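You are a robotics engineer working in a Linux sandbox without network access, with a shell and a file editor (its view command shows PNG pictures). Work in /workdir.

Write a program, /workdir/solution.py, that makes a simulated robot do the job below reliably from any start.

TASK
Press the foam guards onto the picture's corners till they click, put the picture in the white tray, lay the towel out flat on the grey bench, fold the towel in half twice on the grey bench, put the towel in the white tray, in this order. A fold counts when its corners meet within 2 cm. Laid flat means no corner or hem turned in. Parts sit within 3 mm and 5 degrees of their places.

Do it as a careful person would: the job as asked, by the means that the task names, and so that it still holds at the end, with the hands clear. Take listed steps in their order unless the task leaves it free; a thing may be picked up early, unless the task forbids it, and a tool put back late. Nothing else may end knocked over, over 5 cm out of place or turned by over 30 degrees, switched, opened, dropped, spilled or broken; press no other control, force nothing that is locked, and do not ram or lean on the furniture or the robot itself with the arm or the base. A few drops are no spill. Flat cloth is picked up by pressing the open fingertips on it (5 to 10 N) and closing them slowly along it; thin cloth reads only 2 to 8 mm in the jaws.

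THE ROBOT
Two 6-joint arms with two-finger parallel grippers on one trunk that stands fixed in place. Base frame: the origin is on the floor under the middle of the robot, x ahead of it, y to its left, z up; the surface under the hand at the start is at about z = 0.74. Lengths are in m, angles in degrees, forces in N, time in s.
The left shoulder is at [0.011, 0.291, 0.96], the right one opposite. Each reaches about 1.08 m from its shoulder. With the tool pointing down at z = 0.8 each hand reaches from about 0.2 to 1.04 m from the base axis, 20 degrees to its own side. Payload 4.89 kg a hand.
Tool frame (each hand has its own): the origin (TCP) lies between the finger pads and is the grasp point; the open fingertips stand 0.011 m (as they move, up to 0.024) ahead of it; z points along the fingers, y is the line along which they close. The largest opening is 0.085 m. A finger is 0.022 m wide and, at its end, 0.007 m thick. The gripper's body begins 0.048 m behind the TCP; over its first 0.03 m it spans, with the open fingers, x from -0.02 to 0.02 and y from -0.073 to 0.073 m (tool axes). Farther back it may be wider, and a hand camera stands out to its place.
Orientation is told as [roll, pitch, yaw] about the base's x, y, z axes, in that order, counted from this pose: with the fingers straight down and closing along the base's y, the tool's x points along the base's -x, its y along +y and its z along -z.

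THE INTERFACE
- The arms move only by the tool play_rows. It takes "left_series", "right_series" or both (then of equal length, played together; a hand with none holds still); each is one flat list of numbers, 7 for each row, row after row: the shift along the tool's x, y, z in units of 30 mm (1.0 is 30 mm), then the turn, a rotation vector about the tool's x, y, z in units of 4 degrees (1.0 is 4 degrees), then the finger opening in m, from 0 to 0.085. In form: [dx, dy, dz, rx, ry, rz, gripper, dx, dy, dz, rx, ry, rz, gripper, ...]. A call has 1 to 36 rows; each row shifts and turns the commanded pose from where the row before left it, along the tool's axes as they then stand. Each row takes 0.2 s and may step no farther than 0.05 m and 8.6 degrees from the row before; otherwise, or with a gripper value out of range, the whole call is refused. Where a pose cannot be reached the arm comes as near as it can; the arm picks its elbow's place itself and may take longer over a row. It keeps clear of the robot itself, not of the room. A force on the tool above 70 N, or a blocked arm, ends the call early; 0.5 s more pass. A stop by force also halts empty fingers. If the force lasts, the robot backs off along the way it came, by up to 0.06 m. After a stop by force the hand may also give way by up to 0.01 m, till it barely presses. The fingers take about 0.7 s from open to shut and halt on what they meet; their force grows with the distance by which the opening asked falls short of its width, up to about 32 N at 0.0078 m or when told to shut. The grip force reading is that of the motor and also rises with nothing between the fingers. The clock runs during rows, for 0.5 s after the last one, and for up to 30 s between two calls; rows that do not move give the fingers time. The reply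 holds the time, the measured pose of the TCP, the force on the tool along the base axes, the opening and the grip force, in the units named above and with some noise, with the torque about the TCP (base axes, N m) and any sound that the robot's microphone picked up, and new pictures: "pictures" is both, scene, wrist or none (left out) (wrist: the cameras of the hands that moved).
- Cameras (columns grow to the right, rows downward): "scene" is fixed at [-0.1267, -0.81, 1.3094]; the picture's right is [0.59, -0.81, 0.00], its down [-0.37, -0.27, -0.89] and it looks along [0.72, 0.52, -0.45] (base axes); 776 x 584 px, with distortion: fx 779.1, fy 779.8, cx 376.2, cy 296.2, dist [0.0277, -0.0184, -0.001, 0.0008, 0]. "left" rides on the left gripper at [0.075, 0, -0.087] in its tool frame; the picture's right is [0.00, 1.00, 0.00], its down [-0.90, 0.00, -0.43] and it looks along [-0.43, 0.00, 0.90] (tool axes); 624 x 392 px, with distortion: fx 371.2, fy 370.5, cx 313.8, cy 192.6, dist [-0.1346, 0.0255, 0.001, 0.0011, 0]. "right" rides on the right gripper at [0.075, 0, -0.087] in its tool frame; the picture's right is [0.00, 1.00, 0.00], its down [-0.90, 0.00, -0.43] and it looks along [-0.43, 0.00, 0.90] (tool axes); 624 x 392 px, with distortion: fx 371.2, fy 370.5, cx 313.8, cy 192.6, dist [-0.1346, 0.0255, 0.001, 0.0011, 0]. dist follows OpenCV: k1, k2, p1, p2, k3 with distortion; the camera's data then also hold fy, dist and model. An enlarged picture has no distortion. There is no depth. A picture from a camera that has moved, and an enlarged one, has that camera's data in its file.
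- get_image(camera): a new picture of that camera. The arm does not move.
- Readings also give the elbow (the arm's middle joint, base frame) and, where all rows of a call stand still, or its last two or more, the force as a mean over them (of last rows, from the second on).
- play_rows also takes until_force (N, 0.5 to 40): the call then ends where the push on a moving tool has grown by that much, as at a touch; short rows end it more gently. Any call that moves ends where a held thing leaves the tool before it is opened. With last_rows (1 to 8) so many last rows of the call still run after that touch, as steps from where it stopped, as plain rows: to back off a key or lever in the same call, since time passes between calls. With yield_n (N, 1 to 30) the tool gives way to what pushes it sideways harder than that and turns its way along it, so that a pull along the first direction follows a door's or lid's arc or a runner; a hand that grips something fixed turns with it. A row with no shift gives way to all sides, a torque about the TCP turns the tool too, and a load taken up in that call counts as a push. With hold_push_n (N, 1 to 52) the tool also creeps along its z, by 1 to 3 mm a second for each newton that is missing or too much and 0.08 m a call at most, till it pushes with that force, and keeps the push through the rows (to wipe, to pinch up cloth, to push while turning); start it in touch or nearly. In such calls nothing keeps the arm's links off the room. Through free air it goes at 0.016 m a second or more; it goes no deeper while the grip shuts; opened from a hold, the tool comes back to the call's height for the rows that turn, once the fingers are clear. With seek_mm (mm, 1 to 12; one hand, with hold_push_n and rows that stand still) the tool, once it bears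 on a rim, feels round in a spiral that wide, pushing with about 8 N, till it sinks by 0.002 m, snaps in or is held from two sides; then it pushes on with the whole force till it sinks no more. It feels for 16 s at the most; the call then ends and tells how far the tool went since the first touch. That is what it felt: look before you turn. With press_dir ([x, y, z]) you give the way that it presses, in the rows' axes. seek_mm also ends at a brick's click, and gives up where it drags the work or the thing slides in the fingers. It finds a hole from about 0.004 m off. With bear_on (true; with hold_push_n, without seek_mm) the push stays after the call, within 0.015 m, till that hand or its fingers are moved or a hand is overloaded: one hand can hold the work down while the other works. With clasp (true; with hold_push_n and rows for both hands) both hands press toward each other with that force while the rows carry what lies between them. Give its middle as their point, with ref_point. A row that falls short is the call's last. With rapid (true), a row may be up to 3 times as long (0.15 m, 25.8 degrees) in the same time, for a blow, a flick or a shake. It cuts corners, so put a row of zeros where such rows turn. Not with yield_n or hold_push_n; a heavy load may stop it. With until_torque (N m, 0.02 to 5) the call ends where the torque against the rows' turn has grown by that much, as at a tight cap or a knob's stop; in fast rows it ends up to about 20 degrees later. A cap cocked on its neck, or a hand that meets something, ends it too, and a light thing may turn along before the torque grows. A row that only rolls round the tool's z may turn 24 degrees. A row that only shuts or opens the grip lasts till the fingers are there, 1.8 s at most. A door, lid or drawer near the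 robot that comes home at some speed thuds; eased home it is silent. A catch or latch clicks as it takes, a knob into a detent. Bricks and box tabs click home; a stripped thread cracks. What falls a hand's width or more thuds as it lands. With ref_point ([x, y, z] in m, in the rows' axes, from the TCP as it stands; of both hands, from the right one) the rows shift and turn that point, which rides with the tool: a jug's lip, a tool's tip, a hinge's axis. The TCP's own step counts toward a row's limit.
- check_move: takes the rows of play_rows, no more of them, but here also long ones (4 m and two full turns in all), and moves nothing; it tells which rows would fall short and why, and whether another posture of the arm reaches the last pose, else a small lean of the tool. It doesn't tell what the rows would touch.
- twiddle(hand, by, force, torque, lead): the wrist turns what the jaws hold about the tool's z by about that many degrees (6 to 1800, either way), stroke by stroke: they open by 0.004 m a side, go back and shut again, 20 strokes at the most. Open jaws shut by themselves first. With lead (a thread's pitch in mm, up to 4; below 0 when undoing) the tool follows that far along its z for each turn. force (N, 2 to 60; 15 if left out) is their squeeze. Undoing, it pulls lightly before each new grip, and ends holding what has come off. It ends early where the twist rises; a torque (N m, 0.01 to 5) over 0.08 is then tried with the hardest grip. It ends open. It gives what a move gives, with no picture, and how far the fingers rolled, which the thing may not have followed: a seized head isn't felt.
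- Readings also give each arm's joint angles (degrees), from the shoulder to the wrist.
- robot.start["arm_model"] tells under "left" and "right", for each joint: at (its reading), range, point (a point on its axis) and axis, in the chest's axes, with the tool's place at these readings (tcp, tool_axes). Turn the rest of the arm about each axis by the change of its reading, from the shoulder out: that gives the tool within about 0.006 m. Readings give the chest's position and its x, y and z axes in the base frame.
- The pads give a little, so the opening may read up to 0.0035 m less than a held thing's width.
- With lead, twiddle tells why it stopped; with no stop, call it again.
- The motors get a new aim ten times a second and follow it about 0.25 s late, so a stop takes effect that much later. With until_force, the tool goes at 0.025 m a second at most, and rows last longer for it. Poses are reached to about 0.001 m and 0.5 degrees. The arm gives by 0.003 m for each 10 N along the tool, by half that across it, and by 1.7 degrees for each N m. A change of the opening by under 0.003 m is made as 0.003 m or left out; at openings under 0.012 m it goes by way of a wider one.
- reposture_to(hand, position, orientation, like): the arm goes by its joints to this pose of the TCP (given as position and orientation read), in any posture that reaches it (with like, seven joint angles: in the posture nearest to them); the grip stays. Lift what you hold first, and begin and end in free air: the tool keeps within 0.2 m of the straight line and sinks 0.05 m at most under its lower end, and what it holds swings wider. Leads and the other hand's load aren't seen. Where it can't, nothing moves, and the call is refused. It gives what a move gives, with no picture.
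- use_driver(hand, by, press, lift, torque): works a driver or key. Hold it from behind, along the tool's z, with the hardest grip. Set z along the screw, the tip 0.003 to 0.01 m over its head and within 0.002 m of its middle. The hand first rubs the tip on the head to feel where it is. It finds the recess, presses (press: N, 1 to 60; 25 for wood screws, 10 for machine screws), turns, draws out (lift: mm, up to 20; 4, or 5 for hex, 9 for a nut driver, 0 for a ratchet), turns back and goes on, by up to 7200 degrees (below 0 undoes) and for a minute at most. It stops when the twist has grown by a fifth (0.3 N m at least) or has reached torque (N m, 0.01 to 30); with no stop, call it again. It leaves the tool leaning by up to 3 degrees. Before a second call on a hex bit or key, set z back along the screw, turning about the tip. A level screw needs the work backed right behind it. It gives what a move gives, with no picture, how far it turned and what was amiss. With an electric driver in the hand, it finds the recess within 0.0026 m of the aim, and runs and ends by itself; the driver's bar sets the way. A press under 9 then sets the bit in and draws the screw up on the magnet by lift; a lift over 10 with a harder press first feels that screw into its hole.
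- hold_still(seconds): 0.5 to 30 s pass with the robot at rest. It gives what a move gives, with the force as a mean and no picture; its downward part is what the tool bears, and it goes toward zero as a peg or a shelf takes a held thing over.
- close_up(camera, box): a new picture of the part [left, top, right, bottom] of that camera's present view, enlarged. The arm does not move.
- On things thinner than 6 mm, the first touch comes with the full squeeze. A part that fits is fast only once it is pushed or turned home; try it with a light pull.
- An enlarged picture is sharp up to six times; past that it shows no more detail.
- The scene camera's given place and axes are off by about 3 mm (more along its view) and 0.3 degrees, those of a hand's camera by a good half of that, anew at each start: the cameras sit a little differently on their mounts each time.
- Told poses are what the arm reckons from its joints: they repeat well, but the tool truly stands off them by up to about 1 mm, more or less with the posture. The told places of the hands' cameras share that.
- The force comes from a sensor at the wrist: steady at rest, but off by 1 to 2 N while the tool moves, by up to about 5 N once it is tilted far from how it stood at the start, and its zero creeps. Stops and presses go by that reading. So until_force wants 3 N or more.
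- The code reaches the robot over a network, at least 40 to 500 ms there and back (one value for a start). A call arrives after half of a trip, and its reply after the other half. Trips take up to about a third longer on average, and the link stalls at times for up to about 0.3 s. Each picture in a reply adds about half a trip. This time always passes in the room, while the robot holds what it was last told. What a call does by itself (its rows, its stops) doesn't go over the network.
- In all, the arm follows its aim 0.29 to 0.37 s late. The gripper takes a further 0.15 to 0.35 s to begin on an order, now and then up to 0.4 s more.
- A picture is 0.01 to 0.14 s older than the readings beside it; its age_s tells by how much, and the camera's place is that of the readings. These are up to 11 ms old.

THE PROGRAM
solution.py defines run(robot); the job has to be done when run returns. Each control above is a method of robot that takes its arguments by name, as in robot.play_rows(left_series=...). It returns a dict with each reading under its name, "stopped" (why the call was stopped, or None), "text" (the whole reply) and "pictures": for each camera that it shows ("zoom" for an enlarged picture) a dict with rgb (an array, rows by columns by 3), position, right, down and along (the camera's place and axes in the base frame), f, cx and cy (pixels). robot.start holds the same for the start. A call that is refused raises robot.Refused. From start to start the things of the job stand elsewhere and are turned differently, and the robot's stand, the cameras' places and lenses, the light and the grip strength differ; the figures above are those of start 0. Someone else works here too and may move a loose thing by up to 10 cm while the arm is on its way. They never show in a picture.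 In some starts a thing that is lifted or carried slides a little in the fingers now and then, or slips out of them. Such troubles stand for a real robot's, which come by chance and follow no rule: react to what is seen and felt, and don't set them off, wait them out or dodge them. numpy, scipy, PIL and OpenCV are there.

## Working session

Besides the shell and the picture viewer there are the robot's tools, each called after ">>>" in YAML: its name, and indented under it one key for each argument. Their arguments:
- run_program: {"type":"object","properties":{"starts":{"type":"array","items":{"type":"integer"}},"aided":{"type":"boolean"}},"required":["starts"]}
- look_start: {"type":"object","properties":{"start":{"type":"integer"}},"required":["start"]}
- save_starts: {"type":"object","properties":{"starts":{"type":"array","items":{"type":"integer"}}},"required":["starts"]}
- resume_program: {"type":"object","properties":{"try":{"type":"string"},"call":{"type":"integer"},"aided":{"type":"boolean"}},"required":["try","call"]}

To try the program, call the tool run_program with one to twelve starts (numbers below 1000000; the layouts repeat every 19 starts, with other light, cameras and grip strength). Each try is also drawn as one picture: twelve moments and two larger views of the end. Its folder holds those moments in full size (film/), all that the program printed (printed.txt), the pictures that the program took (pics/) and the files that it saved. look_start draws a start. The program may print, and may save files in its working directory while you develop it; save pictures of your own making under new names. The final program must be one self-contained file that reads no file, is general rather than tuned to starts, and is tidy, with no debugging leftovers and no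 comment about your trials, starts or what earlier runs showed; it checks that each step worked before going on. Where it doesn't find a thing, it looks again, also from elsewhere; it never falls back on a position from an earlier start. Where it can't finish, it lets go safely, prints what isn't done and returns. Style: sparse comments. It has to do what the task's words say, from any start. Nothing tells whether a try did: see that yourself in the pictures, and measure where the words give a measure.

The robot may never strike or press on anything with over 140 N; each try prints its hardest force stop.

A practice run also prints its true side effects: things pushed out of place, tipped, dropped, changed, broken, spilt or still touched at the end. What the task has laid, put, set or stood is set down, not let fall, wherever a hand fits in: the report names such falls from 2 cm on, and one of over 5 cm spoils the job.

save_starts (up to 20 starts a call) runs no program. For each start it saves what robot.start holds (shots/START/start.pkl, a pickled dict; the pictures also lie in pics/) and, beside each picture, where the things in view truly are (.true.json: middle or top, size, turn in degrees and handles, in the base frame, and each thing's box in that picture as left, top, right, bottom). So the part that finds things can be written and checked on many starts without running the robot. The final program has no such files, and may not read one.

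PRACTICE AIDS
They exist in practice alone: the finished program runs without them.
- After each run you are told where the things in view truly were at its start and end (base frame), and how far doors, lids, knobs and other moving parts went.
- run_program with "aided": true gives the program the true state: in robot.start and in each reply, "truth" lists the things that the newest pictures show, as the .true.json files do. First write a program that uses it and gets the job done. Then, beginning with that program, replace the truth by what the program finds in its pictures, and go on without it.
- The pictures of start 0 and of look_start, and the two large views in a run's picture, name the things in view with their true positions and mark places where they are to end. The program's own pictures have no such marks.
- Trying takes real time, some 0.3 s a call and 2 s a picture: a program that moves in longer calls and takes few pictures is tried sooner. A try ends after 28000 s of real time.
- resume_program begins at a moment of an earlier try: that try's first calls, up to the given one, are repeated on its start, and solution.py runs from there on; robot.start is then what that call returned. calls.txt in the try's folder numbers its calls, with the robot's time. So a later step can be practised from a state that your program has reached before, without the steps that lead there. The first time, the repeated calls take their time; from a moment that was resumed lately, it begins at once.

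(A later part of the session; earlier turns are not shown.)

```bash
cd /workdir; ls; ls dev; wc -l dev/*.py; cat dev/base.py dev/cam.py dev/kin.py dev/rig.py
```

```text
dev
pics
runs
shots
solution.py
start0
base.py
cam.py
e1.py
e10.py
e11.py
e12.py
e13.py
e14.py
e2.py
e3.py
e4.py
e5.py
e6.py
e7.py
e8.py
e9.py
exp.py
fake.py
kcheck.py
kin.py
lab.py
layouts.py
mont.py
rig.py
util.py
   50 dev/base.py
   39 dev/cam.py
   30 dev/e1.py
   89 dev/e10.py
   30 dev/e11.py
   11 dev/e12.py
   38 dev/e13.py
   35 dev/e14.py
   19 dev/e2.py
   33 dev/e3.py
    6 dev/e4.py
   35 dev/e5.py
   23 dev/e6.py
   34 dev/e7.py
   44 dev/e8.py
   82 dev/e9.py
   43 dev/exp.py
   33 dev/fake.py
   21 dev/kcheck.py
   45 dev/kin.py
   76 dev/lab.py
   25 dev/layouts.py
   13 dev/mont.py
   76 dev/rig.py
   11 dev/util.py
  941 total
import math

import cv2
import numpy as np
from scipy.spatial.transform import Rotation as Rot

HOME = np.diag([-1.0, 1.0, -1.0])
X, Y, UP = np.eye(3)
OPEN = 0.085
HANDS = ('left', 'right')
SIDE = {'left': 1.0, 'right': -1.0}


def unit(v):
    v = np.asarray(v, float)
    return v / (np.linalg.norm(v) + 1e-12)


def wrap(a, period=360.0):
    return (a + period / 2) % period - period / 2


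def heading(a):
    return np.array([math.cos(math.radians(a)), math.sin(math.radians(a)), 0.0])


def bearing(v):
    return math.degrees(math.atan2(v[1], v[0]))


def turn(axis, a):
    return Rot.from_rotvec(unit(axis) * math.radians(a)).as_matrix()


def down(yaw, pitch=0.0, roll=0.0):
    return Rot.from_euler('xyz', [roll, pitch, yaw], degrees=True).as_matrix() @ HOME


def at(p, z):
    return np.array([p[0], p[1], z], float)


def apart(a, b):
    return math.hypot(a[0] - b[0], a[1] - b[1])


def lean_and_yaw(R):
    axis = np.cross(-UP, R[:, 2])
    lean = unit(axis) * math.atan2(np.linalg.norm(axis), -R[2, 2])
    return lean, bearing(Rot.from_rotvec(-lean).apply(-R[:, 0]))
class View:
    """A picture with its camera."""

    def __init__(self, pic):
        self.rgb = np.ascontiguousarray(pic['rgb'][..., :3]).astype(np.uint8)
        self.c = np.array(pic['position'], float)
        axes = np.array([pic['right'], pic['down'], pic['along']], float)
        u, _, vt = np.linalg.svd(axes)
        self.A = u @ vt
        self.K = np.array([[pic['f'], 0, pic['cx']], [0, pic.get('fy', pic['f']), pic['cy']], [0, 0, 1.0]])
        self.dist = np.array(pic['dist'] if pic.get('dist') is not None else [0.0] * 5, float)
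        self.h, self.w = self.rgb.shape[:2]

    def project(self, P):
        q = (np.asarray(P, float) - self.c) @ self.A.T
        z = np.maximum(q[..., 2], 1e-6)
        x, y = q[..., 0] / z, q[..., 1] / z
        r2 = x * x + y * y
        k1, k2, p1, p2, k3 = self.dist
        off = (q[..., 2] < 0.01) | (r2 > 1.6)
        r2 = np.minimum(r2, 1.6)
        k = 1 + r2 * (k1 + r2 * (k2 + r2 * k3))
        u = (x * k + 2 * p1 * x * y + p2 * (r2 + 2 * x * x)) * self.K[0, 0] + self.K[0, 2]
        v = (y * k + p1 * (r2 + 2 * y * y) + 2 * p2 * x * y) * self.K[1, 1] + self.K[1, 2]
        return np.stack([np.where(off, -1e4, u), np.where(off, -1e4, v)], -1)

    def rays(self, uv):
        n = cv2.undistortPointsIter(np.asarray(uv, float).reshape(-1, 1, 2), self.K, self.dist, None, None,
                                    (cv2.TERM_CRITERIA_COUNT, 20, 0)).reshape(-1, 2)
        return np.c_[n, np.ones(len(n))] @ self.A

    def on_plane(self, uv, z):
        d = self.rays(uv)
        return self.c + d * ((z - self.c[2]) / np.minimum(d[:, 2], -1e-3))[:, None]

    def sample(self, P, img=None, nearest=False):
        uv = self.project(P).astype(np.float32)
        return cv2.remap(self.rgb if img is None else img, uv[..., 0], uv[..., 1],
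                         cv2.INTER_NEAREST if nearest else cv2.INTER_LINEAR)
def norm(v):
    return np.linalg.norm(v, axis=-1, keepdims=True)


def dot(a, b):
    return np.sum(a * b, -1, keepdims=True)


def arm_shape(h, p, R):
    """For tool poses (N x 3, N x 3 x 3): the spare reach, the last joint's angle and capsules round the links."""
    s = -SIDE[h]
    shoulder = np.array([0.06, 0.42 * SIDE[h], 0.96])
    x, y, z = R[..., 0], R[..., 1], R[..., 2]
    wrist = p - 0.242 * z
    d = wrist - shoulder
    rho = np.maximum(np.hypot(d[:, 0], d[:, 1]), 0.135)
    a = np.arctan2(d[:, 1], d[:, 0]) - s * np.arcsin(0.134 / rho)
    f = np.stack([np.cos(a), np.sin(a), 0 * a], -1)
    n = np.cross(UP, f)
    u = np.cross(z, n)
    u /= norm(u) + 1e-9
    knuckle = wrist - 0.1 * u
    n = n * s
    span = knuckle - 0.134 * n - shoulder
    D = norm(span)
    slope = np.arctan2(span[:, 2:], dot(span, f)) + np.arccos(np.clip((0.425 ** 2 + D ** 2 - 0.392 ** 2) / (0.85 * D), -1, 1))
    elbow = shoulder + 0.425 * (np.cos(slope) * f + np.sin(slope) * UP)
    roll = np.degrees(np.arctan2(dot(np.cross(-x, u), z), dot(-x, u)))[:, 0]
    lens = p + 0.075 * x - 0.087 * z
    links = [(shoulder + 0.138 * n, elbow + 0.138 * n, 0.055), (shoulder - 0.1 * UP + 0 * n, shoulder + 0.138 * n, 0.06),
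             (elbow + 0.02 * n, elbow + 0.147 * n, 0.055), (elbow + 0.007 * n, knuckle - 0.127 * n, 0.04),
             (knuckle - 0.147 * n, knuckle, 0.04), (knuckle - 0.01 * u, wrist + 0.01 * u, 0.04),
             (wrist - 0.02 * z, p - 0.09 * z, 0.043), (lens, lens - 0.02 * x - 0.03 * z, 0.025),
             (p - 0.055 * z - 0.04 * y, p - 0.055 * z + 0.04 * y, 0.025), (p - 0.055 * z, p + 0.01 * z, 0.02)]
    return 0.817 - D[:, 0], roll, links


def capsule_gap(a, b):
    (p, p1, r), (q, q1, s) = a, b
    u, v, w = p1 - p, q1 - q, p - q
    uu, uv, vv, uw, vw = dot(u, u), dot(u, v), dot(v, v), dot(u, w), dot(v, w)
    i = np.clip((uv * vw - vv * uw) / (uu * vv - uv * uv + 1e-12), 0, 1)
    j = np.clip((uv * i + vw) / vv, 0, 1)
    i = np.clip((uv * j - uw) / uu, 0, 1)
    return norm(w + i * u - j * v)[:, 0] - r - s


class Rig:
    """Plays straight moves for one or both hands and keeps track of the commanded poses."""

    def __init__(self, robot):
        self.robot = robot
        self.last = robot.start
        self.grip = {h: OPEN for h in HANDS}
        self.pos, self.rot = {}, {}
        for h in HANDS:
            self.pos[h], self.rot[h] = self.measured(h)

    def measured(self, h):
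        o = self.last[h + '_orientation']
        return np.array(self.last[h + '_position'], float), down(o[2], o[1], o[0])

    def gap(self, h):
        return self.last[h + '_finger_gap']

    def force(self, h):
        return np.array(self.last[h + '_force'], float)

    def follow(self, h, slack):
        p, R = self.measured(h)
        push = -self.force(h) @ R[:, 2]
        if push > 3:
            p = p + 0.0003 * push * R[:, 2]
        if np.linalg.norm(p - self.pos[h]) > slack:
            self.pos[h] = p
        if Rot.from_matrix(R.T @ self.rot[h]).magnitude() > 8 * slack:
            self.rot[h] = R

    def path(self, legs, step):
        """A leg maps hands to (position, rotation, opening), None for no change, and may give 'rows' and 'step'."""
        hands = [h for h in HANDS if any(h in leg for leg in legs)]
        way = {h: [(self.pos[h], self.rot[h], self.grip[h])] for h in hands}
        for leg in legs:
            n, spans = leg.get('rows', 1), {}
            for h in hands:
                p, R, _ = way[h][-1]
                q, S, grip = (a if b is None else b for a, b in zip(way[h][-1], (*leg.get(h, ()), None, None, None)))
                (lean, yaw), (lean1, yaw1) = lean_and_yaw(R), lean_and_yaw(S)
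                roll = np.diff(arm_shape(h, np.array([p, q]), np.array([R, S]))[1])[0]
                spin = wrap(yaw1 - yaw)
                if abs(spin) > 30:
                    spin = roll + wrap(spin - roll)
                spans[h] = (p, q - p, lean, lean1 - lean, yaw, spin, grip)
                angle = math.degrees(np.linalg.norm(lean1 - lean))
                angle = math.sqrt(angle ** 2 + spin ** 2 + angle * abs(spin))
                n = max(n, math.ceil(np.linalg.norm(q - p) / leg.get('step', step)), math.ceil(angle / 8.0))
            for h, (p, dp, lean, dlean, yaw, spin, grip) in spans.items():
                for t in np.arange(1, n + 1) / n:
                    way[h].append((p + t * dp, Rot.from_rotvec(lean + t * dlean).as_matrix() @ down(yaw + t * spin), grip))
        return way

    def go(self, *legs, step=0.045, pictures='none', **options):
        way = self.path(legs, step)
        total = len(next(iter(way.values()))) - 1
        for i in range(0, total, 36):
            end, series = min(i + 36, total), {}
            for h, poses in way.items():
                series[h + '_series'] = [
                    float(x) for (p, R, _), (q, S, grip) in zip(poses[i:end], poses[i + 1:end + 1])
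                    for x in (*(R.T @ (q - p) / 0.03), *(Rot.from_matrix(R.T @ S).as_rotvec(degrees=True) / 4), grip)]
            self.last = self.robot.play_rows(pictures=pictures if end == total else 'none', **series, **options)
            self.cut = bool(self.last['stopped']) or 'out of reach' in self.last['text']
            for h in way:
                self.pos[h], self.rot[h], self.grip[h] = way[h][end]
                self.follow(h, 0.0 if self.cut else 0.001 if 'hold_push_n' in options else 0.002)
            if self.cut:
                break
        return self.last

    def move(self, h, *way, **options):
        return self.go(*[{h: w} for w in way], **options)
```

```bash
cd /workdir; cat dev/exp.py dev/lab.py dev/e14.py; cat dev/util.py; cat /tmp/v.py /tmp/g.sh /tmp/t.py dev/fake.py
```

```text
def log(*a):
    with open('log.txt','a') as f: print(*a, file=f)
def notes(r):
    return ' | '.join(l for l in r['text'].split('\n') if not l.startswith(('left_','right_','chest','t:','left joints','right joints')))[:260]
def brief(r, *hs):
    return f"t {r['t']} " + ' '.join(f"{h[0]} {r[h+'_position']} {r[h+'_orientation']} F {r[h+'_force']} gap {r[h+'_finger_gap']} gf {r[h+'_finger_force']}" for h in hs) + ' ' + notes(r)
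def thing(r, name):
    return [t for t in r['truth'] if t['name']==name]
KEYS=[0.7138,0.4931,0.6388,0.261,-0.0556,0.2544,0.2633,0.2784,-0.1009,0.8288,-0.0365,1.0026]
def variant(robot):
    return int(np.argmin(np.abs(np.array(KEYS)-robot.start['pictures']['scene']['position'][0])))
def tw(r):
    t = thing(r,'towel')
    return (t[0]['own_corners'], t[0]['lies_open'], t[0]['top_z']) if t else None
TIP=0.0235
def tipat(p,R,g=None): return (np.asarray(p,float)-TIP*R[:,2], R, g)
def tilt(R,d,a):
    # lean so that the fingers point toward d
    return turn(np.cross(d,UP),a)@R
def pinch(g, spots, w=0.04, push=7, pics='none'):
    g.go({h:tipat(at(p,0.82),R,w) for h,(p,R) in spots.items()}, {h:tipat(at(p,0.757),R,w) for h,(p,R) in spots.items()})
    for h,(p,R) in spots.items():
        r = g.move(h,(g.pos[h]-0.03*UP,), until_force=4); log(' touch',brief(r,h)[:110])
    ws=list(np.arange(w-0.006,0.011,-0.006))+[0.0]
    r = g.go(*[{h:(None,None,x) for h in spots} for x in ws], hold_push_n=push, pictures=pics); log(' pinch',brief(r,*spots))
    return r
def flat_lab(g, robot, v):
    C = np.array(thing(robot.start,'towel')[0]['own_corners'])
    m = np.array(thing(robot.start,'towel')[0]['centre'])
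    e = unit(at(C[2]-C[3],0)); n = np.cross(e, UP)
    if n@(m-C[2])<0: n=-n
    R = down(wrap(bearing(e)-90,180))
    pinch(g,{'left':(C[2]-e*0.022+n*0.010,R),'right':(C[3]+e*0.022+n*0.010,R)})
    cy=-0.27; S={'left':1,'right':-1}; X=np.array([1.,0,0])
    def P(x,z,w,a=0,gr=None,**k): return {**{h:tipat([x,cy+S[h]*w/2,z],tilt(down(0),X,a),gr) for h in HANDS},**k}
    g.go({h:(at(g.pos[h],0.95),) for h in HANDS}, P(0.55,1.17,0.18))
    r=g.go(P(0.55,1.17,0.27), until_force=3); log('taut',brief(r,*HANDS))
    w=g.pos['left'][1]-g.pos['right'][1]-0.003
    r=g.go(P(0.80,1.17,w,45,step=0.03),dict(P(0.80,1.17,w,45),rows=4),P(0.42,0.79,w,0,step=0.025),P(0.375,0.752,w,0,step=0.02),P(0.375,0.752,w,0,0.04,rows=3),P(0.365,0.85,w,0,0.04),pictures='scene')
    log('laid',brief(r,*HANDS),tw(r))
    return r
def top(g,c,z=1.1):
    r=g.go({'left':(np.array([0.5,0.15,1.05]),down(0),0.085),'right':(np.array([c[0],c[1],z]),down(0,20),0.085)},pictures='both'); return r
YC=-0.08
def tipw(w): return 0.011+0.05715*(math.sqrt(1-((w/2-0.0049)/0.05715)**2)-0.753)
def flat2(g,robot):
    C = np.array(thing(robot.start,'towel')[0]['own_corners']); m = np.array(thing(robot.start,'towel')[0]['centre'])
    e = unit(at(C[2]-C[3],0)); n = np.cross(e, UP)
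    if n@(m-C[2])<0: n=-n
    R = down(wrap(bearing(e)-90,180))
    pinch(g,{'left':(C[2]-e*0.022+n*0.010,R),'right':(C[3]+e*0.022+n*0.010,R)})
    def P(x,z,w,a=0,gr=None,**k): return {**{h:tipat([x,YC+SIDE[h]*w/2,z],tilt(down(0),X,a),gr) for h in HANDS},**k}
    g.go({h:(at(g.pos[h],0.95),) for h in HANDS}, P(0.6,1.17,0.18))
    r=g.go(P(0.6,1.17,0.27), until_force=3); log('taut',brief(r,*HANDS))
    w=g.pos['left'][1]-g.pos['right'][1]-0.003
    r=g.go(P(0.92,1.17,w,45,step=0.03),dict(P(0.92,1.17,w,45),rows=4),P(0.47,0.79,w,0,step=0.025),P(0.41,0.752,w,0,step=0.02),P(0.41,0.752,w,0,0.04,rows=3),P(0.40,0.85,w,0,0.04))
def prelude(g,robot):
    B=thing(robot.start,'picture')[0]; p=np.array(B['centre'])-0.056*heading(B['yaw']+90); R=down(wrap(B['yaw'],180))
    g.move('left',(at(p,0.85),R,0.034),(at(p,0.80),)); r=g.move('left',(at(p,0.775),),until_force=4)
    g.move('left',(g.pos['left']+0.002*UP,),(None,None,0.0))
    g.go({'left':(g.pos['left']+0.24*Y-0.001*UP,)},step=0.025)
    g.move('left',(None,None,0.034),(at(g.pos['left'],0.95),))
    flat2(g,robot)
def corners(r): return np.array(tw(r)[0])
def mm(v): return (np.asarray(v)[...,:2]*1000).round().astype(int).tolist()
def spread(C): return 'SPREAD %.0f'%(1000*max(apart(a,b) for a in C for b in C)),mm(C-C.mean(0))
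def tip(g,h): return g.pos[h]+TIP*g.rot[h][:,2]
def edge_pinch(g,spots,dep,w,push,tl,still,top,via=0.82):
    dep/=1000; w/=1000; Rs={h:tilt(R,-n,tl) for h,(p,n,R) in spots.items()}; t=math.radians(tl)
    c={h:n*math.cos(t)-UP*math.sin(t) for h,(p,n,R) in spots.items()}
    def P(z): return {h:(at(p-n*dep,z)+c[h]*w/2-tipw(w)*Rs[h][:,2],Rs[h],w) for h,(p,n,R) in spots.items()}
    g.go(P(via),P(top+0.002)|{'step':0.03})
    ws=list(np.arange(w-0.004,0.0115,-0.004)); p0=dict(g.pos); legs=[{h:() for h in spots}|{'rows':5}]
    for x,x0 in zip(ws+[0.0,0.0],[w]+ws+[0.006]): legs.append({h:(p0[h]-c[h]*(w-x0)/2*still,None,x) for h in spots})
    r=g.go(*legs,hold_push_n=push); log(' pinch',[(r[h+'_finger_gap'],r[h+'_force'][2],mm(tip(g,h)),round(tip(g,h)[2],4)) for h in spots],r['stopped'])
def carry_over(g,goal,d,H,zend,rt=0,opening=0.03):
    s={h:tip(g,h) for h in goal}; R0=dict(g.rot)
    def P(t,z,**k): return {h:tipat(at(s[h]+(goal[h]-s[h])*t,z),tilt(R0[h],d,-rt*t)) for h in goal}|k
    z0=0.748; L=apart(*[(s[h],goal[h]) for h in goal][0])
    r=g.go(P(0.03/L,z0+0.04),P(0.38,z0+H),P(0.62,z0+H*0.95),P(1-0.025/L,zend+0.03),P(1,zend,step=0.012),step=0.022)
    log(' held',[(r[h+'_finger_gap'],r[h+'_force'][2],mm(tip(g,h))) for h in goal],r['stopped'])
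    g.go({h:(g.pos[h]+0.006*d,None,opening) for h in goal}|{'rows':3},{h:(g.pos[h]+0.035*UP+0.012*d,) for h in goal}|{'step':0.012},{h:(at(g.pos[h]+0.012*d,0.9),None,OPEN) for h in goal},pictures='wrist')
    return g.last
def scoop(g,spots,dep,m,push,tl,layers,via=0.82,pictures='none'):
    t=math.radians(tl); dep/=1000; w=(dep+m/1000)/math.cos(t); Rs={h:tilt(R,-n,tl) for h,(p,n,R) in spots.items()}
    def zI(x): return 0.74+max(0.002*layers,(x+0.007)*math.sin(t))
    def P(h,x,z):
        p,n,_=spots[h]; return at(p-n*dep,z)+(n*math.cos(t)-UP*math.sin(t))*x/2-tipw(x)*Rs[h][:,2]
    z0=max(zI(w)+0.004,0.74+0.0055*layers+0.002)
    g.go({h:(P(h,w,via),Rs[h],w) for h in spots},{h:(P(h,w,z0),) for h in spots}|{'step':0.03})
    ws=list(np.linspace(w,0.012,int((w-0.012)/0.004)+1)[1:]); legs=[{h:() for h in spots}|{'rows':6}]
    for x,x0 in zip(ws+[0.0,0.0],[w]+ws+[0.002*layers+0.002]): legs.append({h:(P(h,x0,zI(x0)+z0-zI(w)),None,x) for h in spots})
    r=g.go(*legs,hold_push_n=push,pictures=pictures); log(' scoop',(dep,m,push,tl),[(r[h+'_finger_gap'],r[h+'_force'][2],float(round(tip(g,h)[2],4))) for h in spots],r['stopped'] or '')
def flat3(g,robot,sweep):
    C = np.array(thing(robot.start,'towel')[0]['own_corners']); m = np.array(thing(robot.start,'towel')[0]['centre'])
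    e = unit(at(C[2]-C[3],0)); n = np.cross(e, UP)
    if n@(m-C[2])<0: n=-n
    R = down(wrap(bearing(e)-90,180))
    pinch(g,{'left':(C[2]-e*0.022+n*0.010,R),'right':(C[3]+e*0.022+n*0.010,R)})
    def P(x,z,w,a=0,gr=None,**k): return {**{h:tipat([x,YC+SIDE[h]*w/2,z],tilt(down(0),X,a),gr) for h in HANDS},**k}
    g.go({h:(at(g.pos[h],0.95),) for h in HANDS}, P(0.6,1.17,0.18))
    r=g.go(P(0.6,1.17,0.27), until_force=3)
    w=g.pos['left'][1]-g.pos['right'][1]-0.003; log('taut',round(w,3))
    g.go(P(0.92,1.17,w,45,step=0.03),dict(P(0.92,1.17,w,45),rows=4),P(0.47,0.79,w,0,step=0.025),P(0.41,0.750,w,0,step=0.02))
    if sweep==1:
        g.go(P(0.41,0.750,w+0.02,0,0.03,rows=3),P(0.41,0.746,w+0.04,0,0.03),P(0.41,0.746,0.33,0,0.03,step=0.01))
    elif sweep==2:
        g.go(P(0.41,0.750,w+0.03,0,0.04,rows=3),P(0.41,0.744,w+0.04,0,0.04),P(0.41,0.744,0.36,0,0.04,step=0.01))
    elif sweep==3:
        g.go(P(0.41,0.77,w,0),P(0.41,0.77,w+0.05,0,0.05,rows=3))
    else: g.go(P(0.41,0.752,w,0,0.04,rows=3))
    g.go({h:(at(g.pos[h],0.85),) for h in HANDS})
def prelude3(g,robot,sweep):
    B=thing(robot.start,'picture')[0]; p=np.array(B['centre'])-0.056*heading(B['yaw']+90); R=down(wrap(B['yaw'],180))
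    g.move('left',(at(p,0.85),R,0.034),(at(p,0.80),)); r=g.move('left',(at(p,0.775),),until_force=4)
    g.move('left',(g.pos['left']+0.002*UP,),(None,None,0.0))
    g.go({'left':(g.pos['left']+0.24*Y-0.001*UP,)},step=0.025)
    g.move('left',(None,None,0.034),(at(g.pos['left'],0.95),))
    flat3(g,robot,sweep)
V=[((d,12,8,t),r,(hd,12,7,ht),yo) for (d,t,r),(hd,ht,yo) in zip([(d,t,r) for d in (30,36,44) for t in (4,11) for r in (0,30)],
   [(42,27,.028),(48,27,.04),(48,33,.028),(42,33,.04),(48,27,.028),(42,27,.04),(42,33,.028),(48,33,.04),(48,27,.04),(42,33,.028),(42,27,.028),(48,33,.04)])]
def run(robot):
    g = Rig(robot); v=variant(robot); Q,rt,H,yo=V[v]; sweep=1; P=(37,10,7,2); log('V',v,V[v]); rng=np.random.default_rng(v); N=lambda:at(rng.normal(0,0.001,2),0)
    prelude3(g,robot,sweep)
    r=g.go({'left':(np.array([0.62,YC+0.14,1.0]),down(-90),OPEN),'right':(np.array([0.62,YC-0.14,1.0]),down(90),OPEN)},pictures='wrist'); C=corners(r); log('FLAT',mm(C),tw(r)[1:],'hem %.0f'%(1000*apart(C[2],C[3])))
    for trial in (P,):
        e=unit(at(C[1]-C[0],0)); n=np.cross(e,UP); f=unit(at(C[2]-C[3],0)); d=np.cross(UP,f); y=bearing(n); b=0.02
        scoop(g,{'left':(C[1]-e*b+N(),n,down(y-90)),'right':(C[0]+e*b+N(),n,down(y+90))},*trial,1); s={h:tip(g,h) for h in HANDS}
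        if trial is P: break
        r=g.go({h:(g.pos[h]+0.05*UP-0.01*n,) for h in HANDS},step=0.02,pictures='wrist'); D=corners(r); log(' TRY',trial,[(r[h+'_finger_gap'],((D[i]-tip(g,h))*1000).round().tolist()) for h,i in (('left',1),('right',0))])
        g.go({h:tipat(at(s[h],0.752),g.rot[h]) for h in HANDS},step=0.02)
        r=g.go({h:(g.pos[h]+0.012*n,None,0.04) for h in HANDS}|{'rows':3},{h:(g.pos[h]+0.02*n+0.04*UP,) for h in HANDS},{h:(at(g.pos[h],0.87),None,OPEN) for h in HANDS},pictures='wrist'); C=corners(r)
    over=P[0]/1000-0.001
    r=carry_over(g,{'left':C[2]-f*(b+0.013)-d*over,'right':C[3]+f*b-d*(over-0.006)},d,0.125,0.755)
    D=corners(r); log('FOLD1',tw(r)[1:],'ERR',mm(D[1]-D[2]),mm(D[0]-D[3]),'STILL',mm(D[2:]-C[2:])); C=D
    if apart(C[1],C[2])>0.05 or apart(C[0],C[3])>0.05: return
    u=unit(at(C[2]-C[3],0)); e=np.cross(u,UP); y=bearing(e); Rs={'left':tilt(down(y),e,9),'right':tilt(down(y),-e,9)}
    g.go({'left':(np.array([0.42,0.12,0.92]),Rs['left']),'right':(np.array([0.62,-0.18,0.92]),Rs['right'])})
    A=C[2]+u*max(0,(C[1]-C[2])@u); b={'left':0.02+max(0,(C[1]-C[2])@e),'right':0.178}
    scoop(g,{h:(A+e*b[h]+N(),u,Rs[h]) for h in HANDS},*Q,2,0.84,'wrist'); log(' after',mm(corners(g.last)[[0,3]]-C[[0,3]]))
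    r=carry_over(g,{h:C[3]+e*b[h]+u*(Q[0]/1000-0.018) for h in HANDS},-u,0.09,0.764,Q[3]+rt)
    D=corners(r); log('FOLD2',tw(r)[1:],*spread(D),'REL3',mm(D-D[3]),'STILL',mm(D[[0,3]]-C[[0,3]])); C=D
    if max(apart(a,b) for a in C for b in C)>0.06: return
    g.move('left',(np.array([0.45,0.25,1.0]),down(0)))
    for k in range(2):
        h='right'; p=at([C[:,0].min(),C[:,1].mean()+yo],0); g.move(h,(at(p,0.93),down(90)))
        scoop(g,{h:(p,-X,down(90))},*H,4); s=tip(g,h); R=g.rot[h]
        def T(x,z): return tipat(at(s+X*x,z),R)
        g.move(h,T(0.015,0.79),T(0.14,0.93),T(0.17,1.0),step=0.025)
        g.move(h,(g.pos[h]-0.15*Y,),(g.pos[h],),(),(),step=0.03,pictures='wrist')
        g.move(h,T(0.19,0.95),T(0.15,0.90),T(0.03,0.79),T(0.0,0.764),step=0.02)
        r=g.move(h,(g.pos[h]-0.01*X,None,0.04),(),(),(g.pos[h]-0.02*X+0.04*UP,),(at(g.pos[h]+0.05*X,0.93),down(90),OPEN),step=0.03,pictures='wrist')
        D=corners(r); log('MOVED',tw(r)[1:],spread(D)[0],'CHANGE',mm((D-D.mean(0))-(C-C.mean(0))),mm(D.mean(0)-C.mean(0))); C=D
        if max(apart(a,b) for a in C for b in C)>0.06: return
import json,os,pickle,sys,glob
exec(open('/workdir/dev/base.py').read()); exec(open('/workdir/dev/cam.py').read())
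def loadpic(p):
    p=p[:-4] if p.endswith('.png') else p
    j=json.load(open(p+'.json')); j['rgb']=cv2.imread(p+'.png')[...,::-1].copy(); return j
def load(p): return View(loadpic(p))
def ortho(v,c,yaw,half,res,z):
    a=np.arange(-half[0],half[0]+1e-9,res); b=np.arange(-half[1],half[1]+1e-9,res)
    P=at(c,z)+a[None,:,None]*heading(yaw)-b[:,None,None]*heading(yaw+90)
    return v.sample(P)
def save(n,im): cv2.imwrite('/workdir/pics/'+n,np.ascontiguousarray(im[...,::-1]) if im.ndim==3 else im)
exec(open('/workdir/dev/util.py').read())
# v.py run:start:index:cam ... -> plain montage
ims=[]
for a in sys.argv[2:]:
    run,s,k,cam=a.split(':'); fs=sorted(glob.glob(f'/workdir/runs/{run}_start{s}*/pics/*_{cam}.png'))
    for kk in k.split(','):
        im=cv2.resize(cv2.imread(fs[int(kk)])[...,::-1],(468,294),interpolation=cv2.INTER_AREA).copy(); cv2.putText(im,f'{s} {os.path.basename(fs[int(kk)])[:-4]}',(4,18),0,0.5,(255,255,0),2); ims.append(im)
n=int(sys.argv[1])
while len(ims)%n: ims.append(ims[0]*0)
save('m.png',np.vstack([np.hstack(ims[i:i+n]) for i in range(0,len(ims),n)]))
cd /workdir; date; for s in 9 28 47 66 85 104 123 142 161 180 199 218; do grep -E '^V|FLAT|TRY|FOLD|MOVED|scoop|after' runs/$1_start$s/log.txt | sed -E 's/, /,/g; s/\.0([],])/\1/g; s/ scoop \([^)]*\)/ s/; s/SPREAD ([0-9]+) \[.*REL3/S \1 REL3/; s/FLAT \[.*\]\]/FLAT/; s/,0\.7[0-9]{2,3}\)/)/g' | tr '\n' '~' | sed 's/~ s/ s/g; s/~ after/ after/g; s/~FLAT/ FLAT/' | tr '~' '\n' | cut -c1-230 ; done
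exec(open('/workdir/dev/fake.py').read())
z=0.743
flat=[[0.82,-0.23,z],[0.82,0.07,z],[0.40,0.07,z],[0.40,-0.23,z]]
f1=[[0.40,-0.24,z],[0.40,0.06,z],[0.40,0.07,z],[0.40,-0.23,z]]; f2=[[0.40,-0.23,z]]*4
for v in range(12):
    S.variant=lambda r:v; print(v)
    q=[flat,f1,f1,f2,f2,f2]; S.corners=lambda r:np.array(q.pop(0)); S.tw=lambda r:(0,0,0)
    f=Fake(9,[]); S.run(f); print('  t',round(f.t))
# dry run against a kinematic stand-in for the robot
import pickle,sys,numpy as np,importlib.util,os,json
os.chdir('/tmp')
spec=importlib.util.spec_from_file_location('sol','/workdir/solution.py'); S=importlib.util.module_from_spec(spec); spec.loader.exec_module(S)
from scipy.spatial.transform import Rotation as Rot
class Fake:
    def __init__(s,n,towels):
        s.start=pickle.load(open(f'/workdir/shots/{n}/start.pkl','rb')); T=[]
        for f in('scene','left','right'): T+=json.load(open(f'/workdir/shots/{n}/pics/000_{f}.true.json'))['things']
        s.start['truth']=T; s.st=dict(s.start); s.t=0; s.towels=list(towels); s.n=0
        s.p={h:np.array(s.start[h+'_position']) for h in S.HANDS}; s.R={h:S.down(*s.start[h+'_orientation'][::-1]) for h in S.HANDS}
    def play_rows(s,pictures='none',**k):
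        s.n+=1; rows={h:np.reshape(k[h+'_series'],(-1,7)) for h in S.HANDS if h+'_series' in k}; bad=set()
        for i in range(len(next(iter(rows.values())))):
            L={}
            for h in S.HANDS:
                if h in rows:
                    r=rows[h][i]; assert np.linalg.norm(r[:3])*.03<=.05 and np.linalg.norm(r[3:6])*4<=8.6,(r)
                    s.p[h]=s.p[h]+s.R[h]@r[:3]*.03; s.R[h]=s.R[h]@Rot.from_rotvec(r[3:6]*4,degrees=True).as_matrix()
                    if 'until_force' in k: s.p[h][2]=max(s.p[h][2],0.766)
                sp,roll,L[h]=S.arm_shape(h,s.p[h][None],s.R[h][None])
                if sp[0]<0: bad.add(h+' reach')
                if abs(roll[0])>175: bad.add(h+' roll')
                if min(S.capsule_gap(a,b)[0] for a in L[h][:2] for b in L[h][4:])<0.07: bad.add(h+' own')
            if min(S.capsule_gap(a,b)[0] for a in L['left'] for b in L['right'])<0.0: bad.add('arms')
            s.t+=0.2
        s.t+=0.5
        if bad: print('  call',s.n,bad,s.p['left'].round(2),s.p['right'].round(2))
        o=dict(s.st,t=round(s.t,1),stopped=None,text='')
        for h in S.HANDS:
            o[h+'_position']=s.p[h].round(4).tolist(); o[h+'_orientation']=Rot.from_matrix(s.R[h]@S.HOME).as_euler('xyz',degrees=True).round(1).tolist()
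        if pictures=='wrist' and len(rows)==2 and s.towels: o['truth']=[dict(name='towel',own_corners=s.towels.pop(0),lies_open=1,top_z=0)]
        return o
```

View /workdir/start0/pics/000_scene.png

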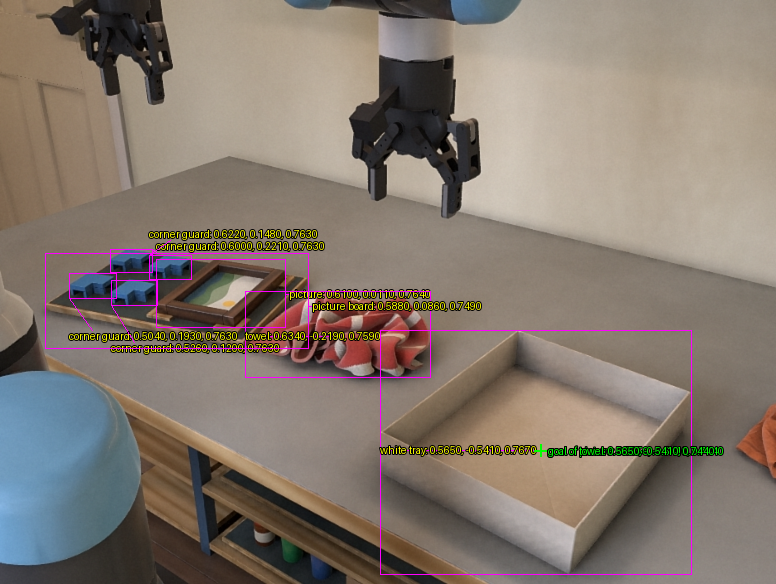

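```bash
cd /workdir; cat dev/e8.py dev/layouts.py; cat shots/0/pics/000_scene.true.json | head -c 4000; ls pics | head -80; ls runs | wc -l
```

```text
def tip(w): return 0.011+0.05715*(math.sqrt(1-((w/2-0.0049)/0.05715)**2)-0.753)
V=[ # kind, seek, offsets (mm along guard x,y) for the four guards
 (48,0,[(0,0),(1,0),(0,1),(-1,-1)]),(48,0,[(2,0),(0,2),(-2,0),(0,-2)]),(48,1,[(0,0),(1,0),(0,1),(-1,-1)]),(48,1,[(2,0),(0,2),(-2,0),(0,-2)]),
 (48,1,[(2,2),(-2,-2),(3,0),(0,-3)]),(48,0,[(0,0)]*4),
 (29,0,[(0,0),(1,0),(0,1),(-1,-1)]),(29,0,[(2,0),(0,2),(-2,0),(0,-2)]),(29,1,[(0,0),(1,0),(0,1),(-1,-1)]),(29,1,[(2,0),(0,2),(-2,0),(0,-2)]),
 (29,1,[(2,2),(-2,-2),(3,0),(0,-3)]),(29,0,[(0,0)]*4)]
def run(robot):
    g=Rig(robot); v=variant(robot); kind,seek,offs=V[v]; log('V',v,V[v]); h='left'
    G=thing(robot.start,'corner guard'); P=thing(robot.start,'picture')[0]; log(P,G)
    pc=np.array(P['centre']); py=P['yaw']
    g.go({'right':(np.array([0.45,-0.55,1.05]),)})
    for k in range(4):
        gc=np.array(G[k]['centre']); gy=G[k]['yaw']
        ty=py+90*k; a,b=heading(ty),heading(ty+90); ha,hb=(0.085,0.065) if k%2==0 else (0.065,0.085)
        tc=pc-a*(ha-0.0185)-b*(hb-0.0185)
        best=min(range(4),key=lambda j:max(abs(wrap(gy+90*j+30)),abs(wrap(ty+90*j+30))))
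        y0,y1=wrap(gy+90*best+30)-30,wrap(ty+90*best+30)-30
        if kind==48: o=(-0.005,0) if best%2==0 else (0,-0.005); zt=0.766
        else: o=(0.018,-0.0095) if best%2==0 else (-0.0095,0.018); zt=0.759
        w=kind/1000; z=zt+tip(w)
        p0=at(gc+heading(gy)*o[0]+heading(gy+90)*o[1],z)
        p1=at(tc+a*(o[0]+offs[k][0]/1000)+b*(o[1]+offs[k][1]/1000),z+0.02)
        ym=(y0+bearing(-g.rot[h][:,0]))/2
        r=g.move(h,(at(p0,0.88),down(ym),w+0.014),(at(p0,0.86),down(y0)),(None,),pictures='wrist')
        r=g.move(h,(p0+0.02*UP,),(p0,),(None,),(None,None,0.0)); log(k,'grip',brief(r,h))
        r=g.move(h,(at(p0,0.84),),(at((p0+p1)/2,0.85),down((y0+y1)/2)),(at(p1,0.84),down(y1)),(p1+0.015*UP,),(p1+0.004*UP,),(None,),pictures='wrist'); log(' over',brief(r,h),thing(r,'corner guard')[:4],'want',tc.round(4),ty)
        r=g.go({h:(p1-0.012*UP,)},step=0.003,until_force=5); log(' touch %.1f'%((r['left_position'][2]-p1[2])*1000),brief(r,h))
        if seek:
            r=g.go({h:(),'rows':3},hold_push_n=25,seek_mm=4,pictures='wrist')
        else:
            r=g.go({h:(),'rows':8},hold_push_n=25,pictures='wrist')
        log(' push',((np.array(r['left_position'])-p1)*1000).round(1),brief(r,h),r['text'].split('\n')[0][:600])
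        r=g.move(h,(None,None,w+0.012),(at(g.pos[h],0.85),),(None,None,0.0),pictures='wrist')
        def err(r):
            t=min(thing(r,'corner guard'),key=lambda t:np.linalg.norm(np.array(t['centre'])[:2]-tc[:2]))
            return ((np.array(t['centre'])-tc)*1000).round(1),wrap(t['yaw']-ty),t['tilt'],t['foot_top_z']
        log(' ERR1',err(r))
        q=at(tc-(a+b)*0.005,0.795+0.0245)
        g.move(h,(at(q,0.84),),(q,))
        r=g.go({h:(q-0.02*UP,)},step=0.004,until_force=5); log(' touch2',brief(r,h))
        r=g.go({h:(),'rows':6},hold_push_n=35); log(' press',brief(r,h))
        r=g.move(h,(at(g.pos[h],0.87),),(None,None,0.06),pictures='wrist'); log(' ERR2',err(r))
    r=g.move(h,(at(pc,0.93),down(0,25),0.085),(None,),pictures='both')
    log(thing(r,'picture'))
exec(open('/workdir/dev/util.py').read())
def truth(s):
    T=[]
    for f in ('scene','left','right'):
        T+=json.load(open(f'/workdir/shots/{s}/pics/000_{f}.true.json'))['things']
    g=lambda n,k:[t for t in T if t['name']==n and k in t][0]
    gs={tuple(t['centre']):t for t in T if t['name']=='corner guard'}
    return dict(pic=g('picture','centre'),tray=g('white tray','centre'),board=g('picture board','centre'),bench=g('grey bench','top'),towel=g('towel','centre'),guards=list(gs.values()))
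def rect(c,yaw,a,b):
    return np.array([at(c,0)+i*a/2*heading(yaw)+j*b/2*heading(yaw+90) for i,j in((1,1),(-1,1),(-1,-1),(1,-1))])[:,:2]
if __name__=='__main__':
    ims=[]
    for s in range(19):
        t=truth(s); K=250; im=np.full((270,380,3),255,np.uint8)
        px=lambda P:np.int32(np.c_[(0.6-np.atleast_2d(P)[:,1])*K,(1.2-np.atleast_2d(P)[:,0])*K])
        cv2.fillPoly(im,[px(rect(t['bench']['top'],0,0.8,1.58))],(210,210,210))
        cv2.fillPoly(im,[px(rect(t['board']['centre'],t['board']['yaw'],0.22,0.34))],(40,90,40))
        cv2.fillPoly(im,[px(rect(t['pic']['centre'],t['pic']['yaw'],0.17,0.13))],(40,70,140))
        cv2.fillPoly(im,[px(rect(t['tray']['centre'],t['tray']['yaw'],0.23,0.29))],(150,220,240))
        cv2.fillPoly(im,[px(np.array(t['towel']['corners'])[:,:2])],(60,60,230))
        for y in (0.42,-0.42): cv2.circle(im,tuple(px([0.06,y])[0].tolist()),int(0.92*K),(255,0,0),1)
        cv2.polylines(im,[px(rect([1.03,0.37],0,0.30,0.42))],True,(0,0,0),1)
        cv2.putText(im,str(s),(4,260),0,0.7,(0,0,0),2); ims.append(im)
    ims.append(np.full_like(im,255))
    cv2.imwrite('/workdir/pics/m.png',np.vstack([np.hstack(ims[i:i+5]) for i in range(0,20,5)]))
{"time_s": 0.0, "things": [{"name": "corner guard", "centre": [0.6, 0.221, 0.763], "size": [0.048, 0.048, 0.019], "yaw": -164.0, "tilt": 0, "foot_top_z": [0.754, 0.773], "box": [110, 249, 152, 272]}, {"name": "corner guard", "centre": [0.622, 0.148, 0.763], "size": [0.048, 0.048, 0.019], "yaw": -164.0, "tilt": 0, "foot_top_z": [0.754, 0.773], "box": [149, 255, 191, 279]}, {"name": "corner guard", "centre": [0.504, 0.193, 0.763], "size": [0.048, 0.048, 0.019], "yaw": -164.0, "tilt": 0, "foot_top_z": [0.754, 0.773], "box": [69, 273, 116, 298]}, {"name": "corner guard", "centre": [0.526, 0.12, 0.763], "size":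 [0.048, 0.048, 0.019], "yaw": -164.0, "tilt": 0, "foot_top_z": [0.754, 0.773], "box": [111, 280, 157, 305]}, {"name": "picture", "centre": [0.61, 0.011, 0.764], "size": [0.17, 0.13, 0.02], "yaw": -164.0, "tilt": 0, "foot_top_z": [0.754, 0.774], "box": [156, 259, 285, 327]}, {"name": "white tray", "top": [0.565, -0.541, 0.744], "size": [0.22, 0.28], "yaw": -94.0}, {"name": "towel", "centre": [0.634, -0.219, 0.759], "corners": [[0.532, -0.11, 0.743], [0.594, -0.321, 0.755], [0.69, -0.312, 0.767], [0.727, -0.087, 0.744]], "top_z": 0.802, "own_corners": [[0.586, -0.234, 0.743], [0.639, -0.338, 0.743], [0.727, -0.087, 0.744], [0.532, -0.11, 0.743]], "lies_open": 0.31, "box": [245, 291, 430, 377]}, {"name": "grey bench", "top": [0.77, -0.22, 0.74], "size": [1.58, 0.8], "yaw": -90.0}, {"name": "white tray", "centre": [0.565, -0.541, 0.767], "size": [0.23, 0.29, 0.055], "yaw": -94.0, "tilt": 0, "foot_top_z": [0.74, 0.795], "box": [380, 330, 691, 574]}, {"name": "picture board", "centre": [0.588, 0.086, 0.749], "size": [0.22, 0.34, 0.019], "yaw": -164.0, "tilt": 0, "foot_top_z": [0.74, 0.759], "box": [45, 253, 308, 348]}]}m.png
m1.png
m2.png
130
```

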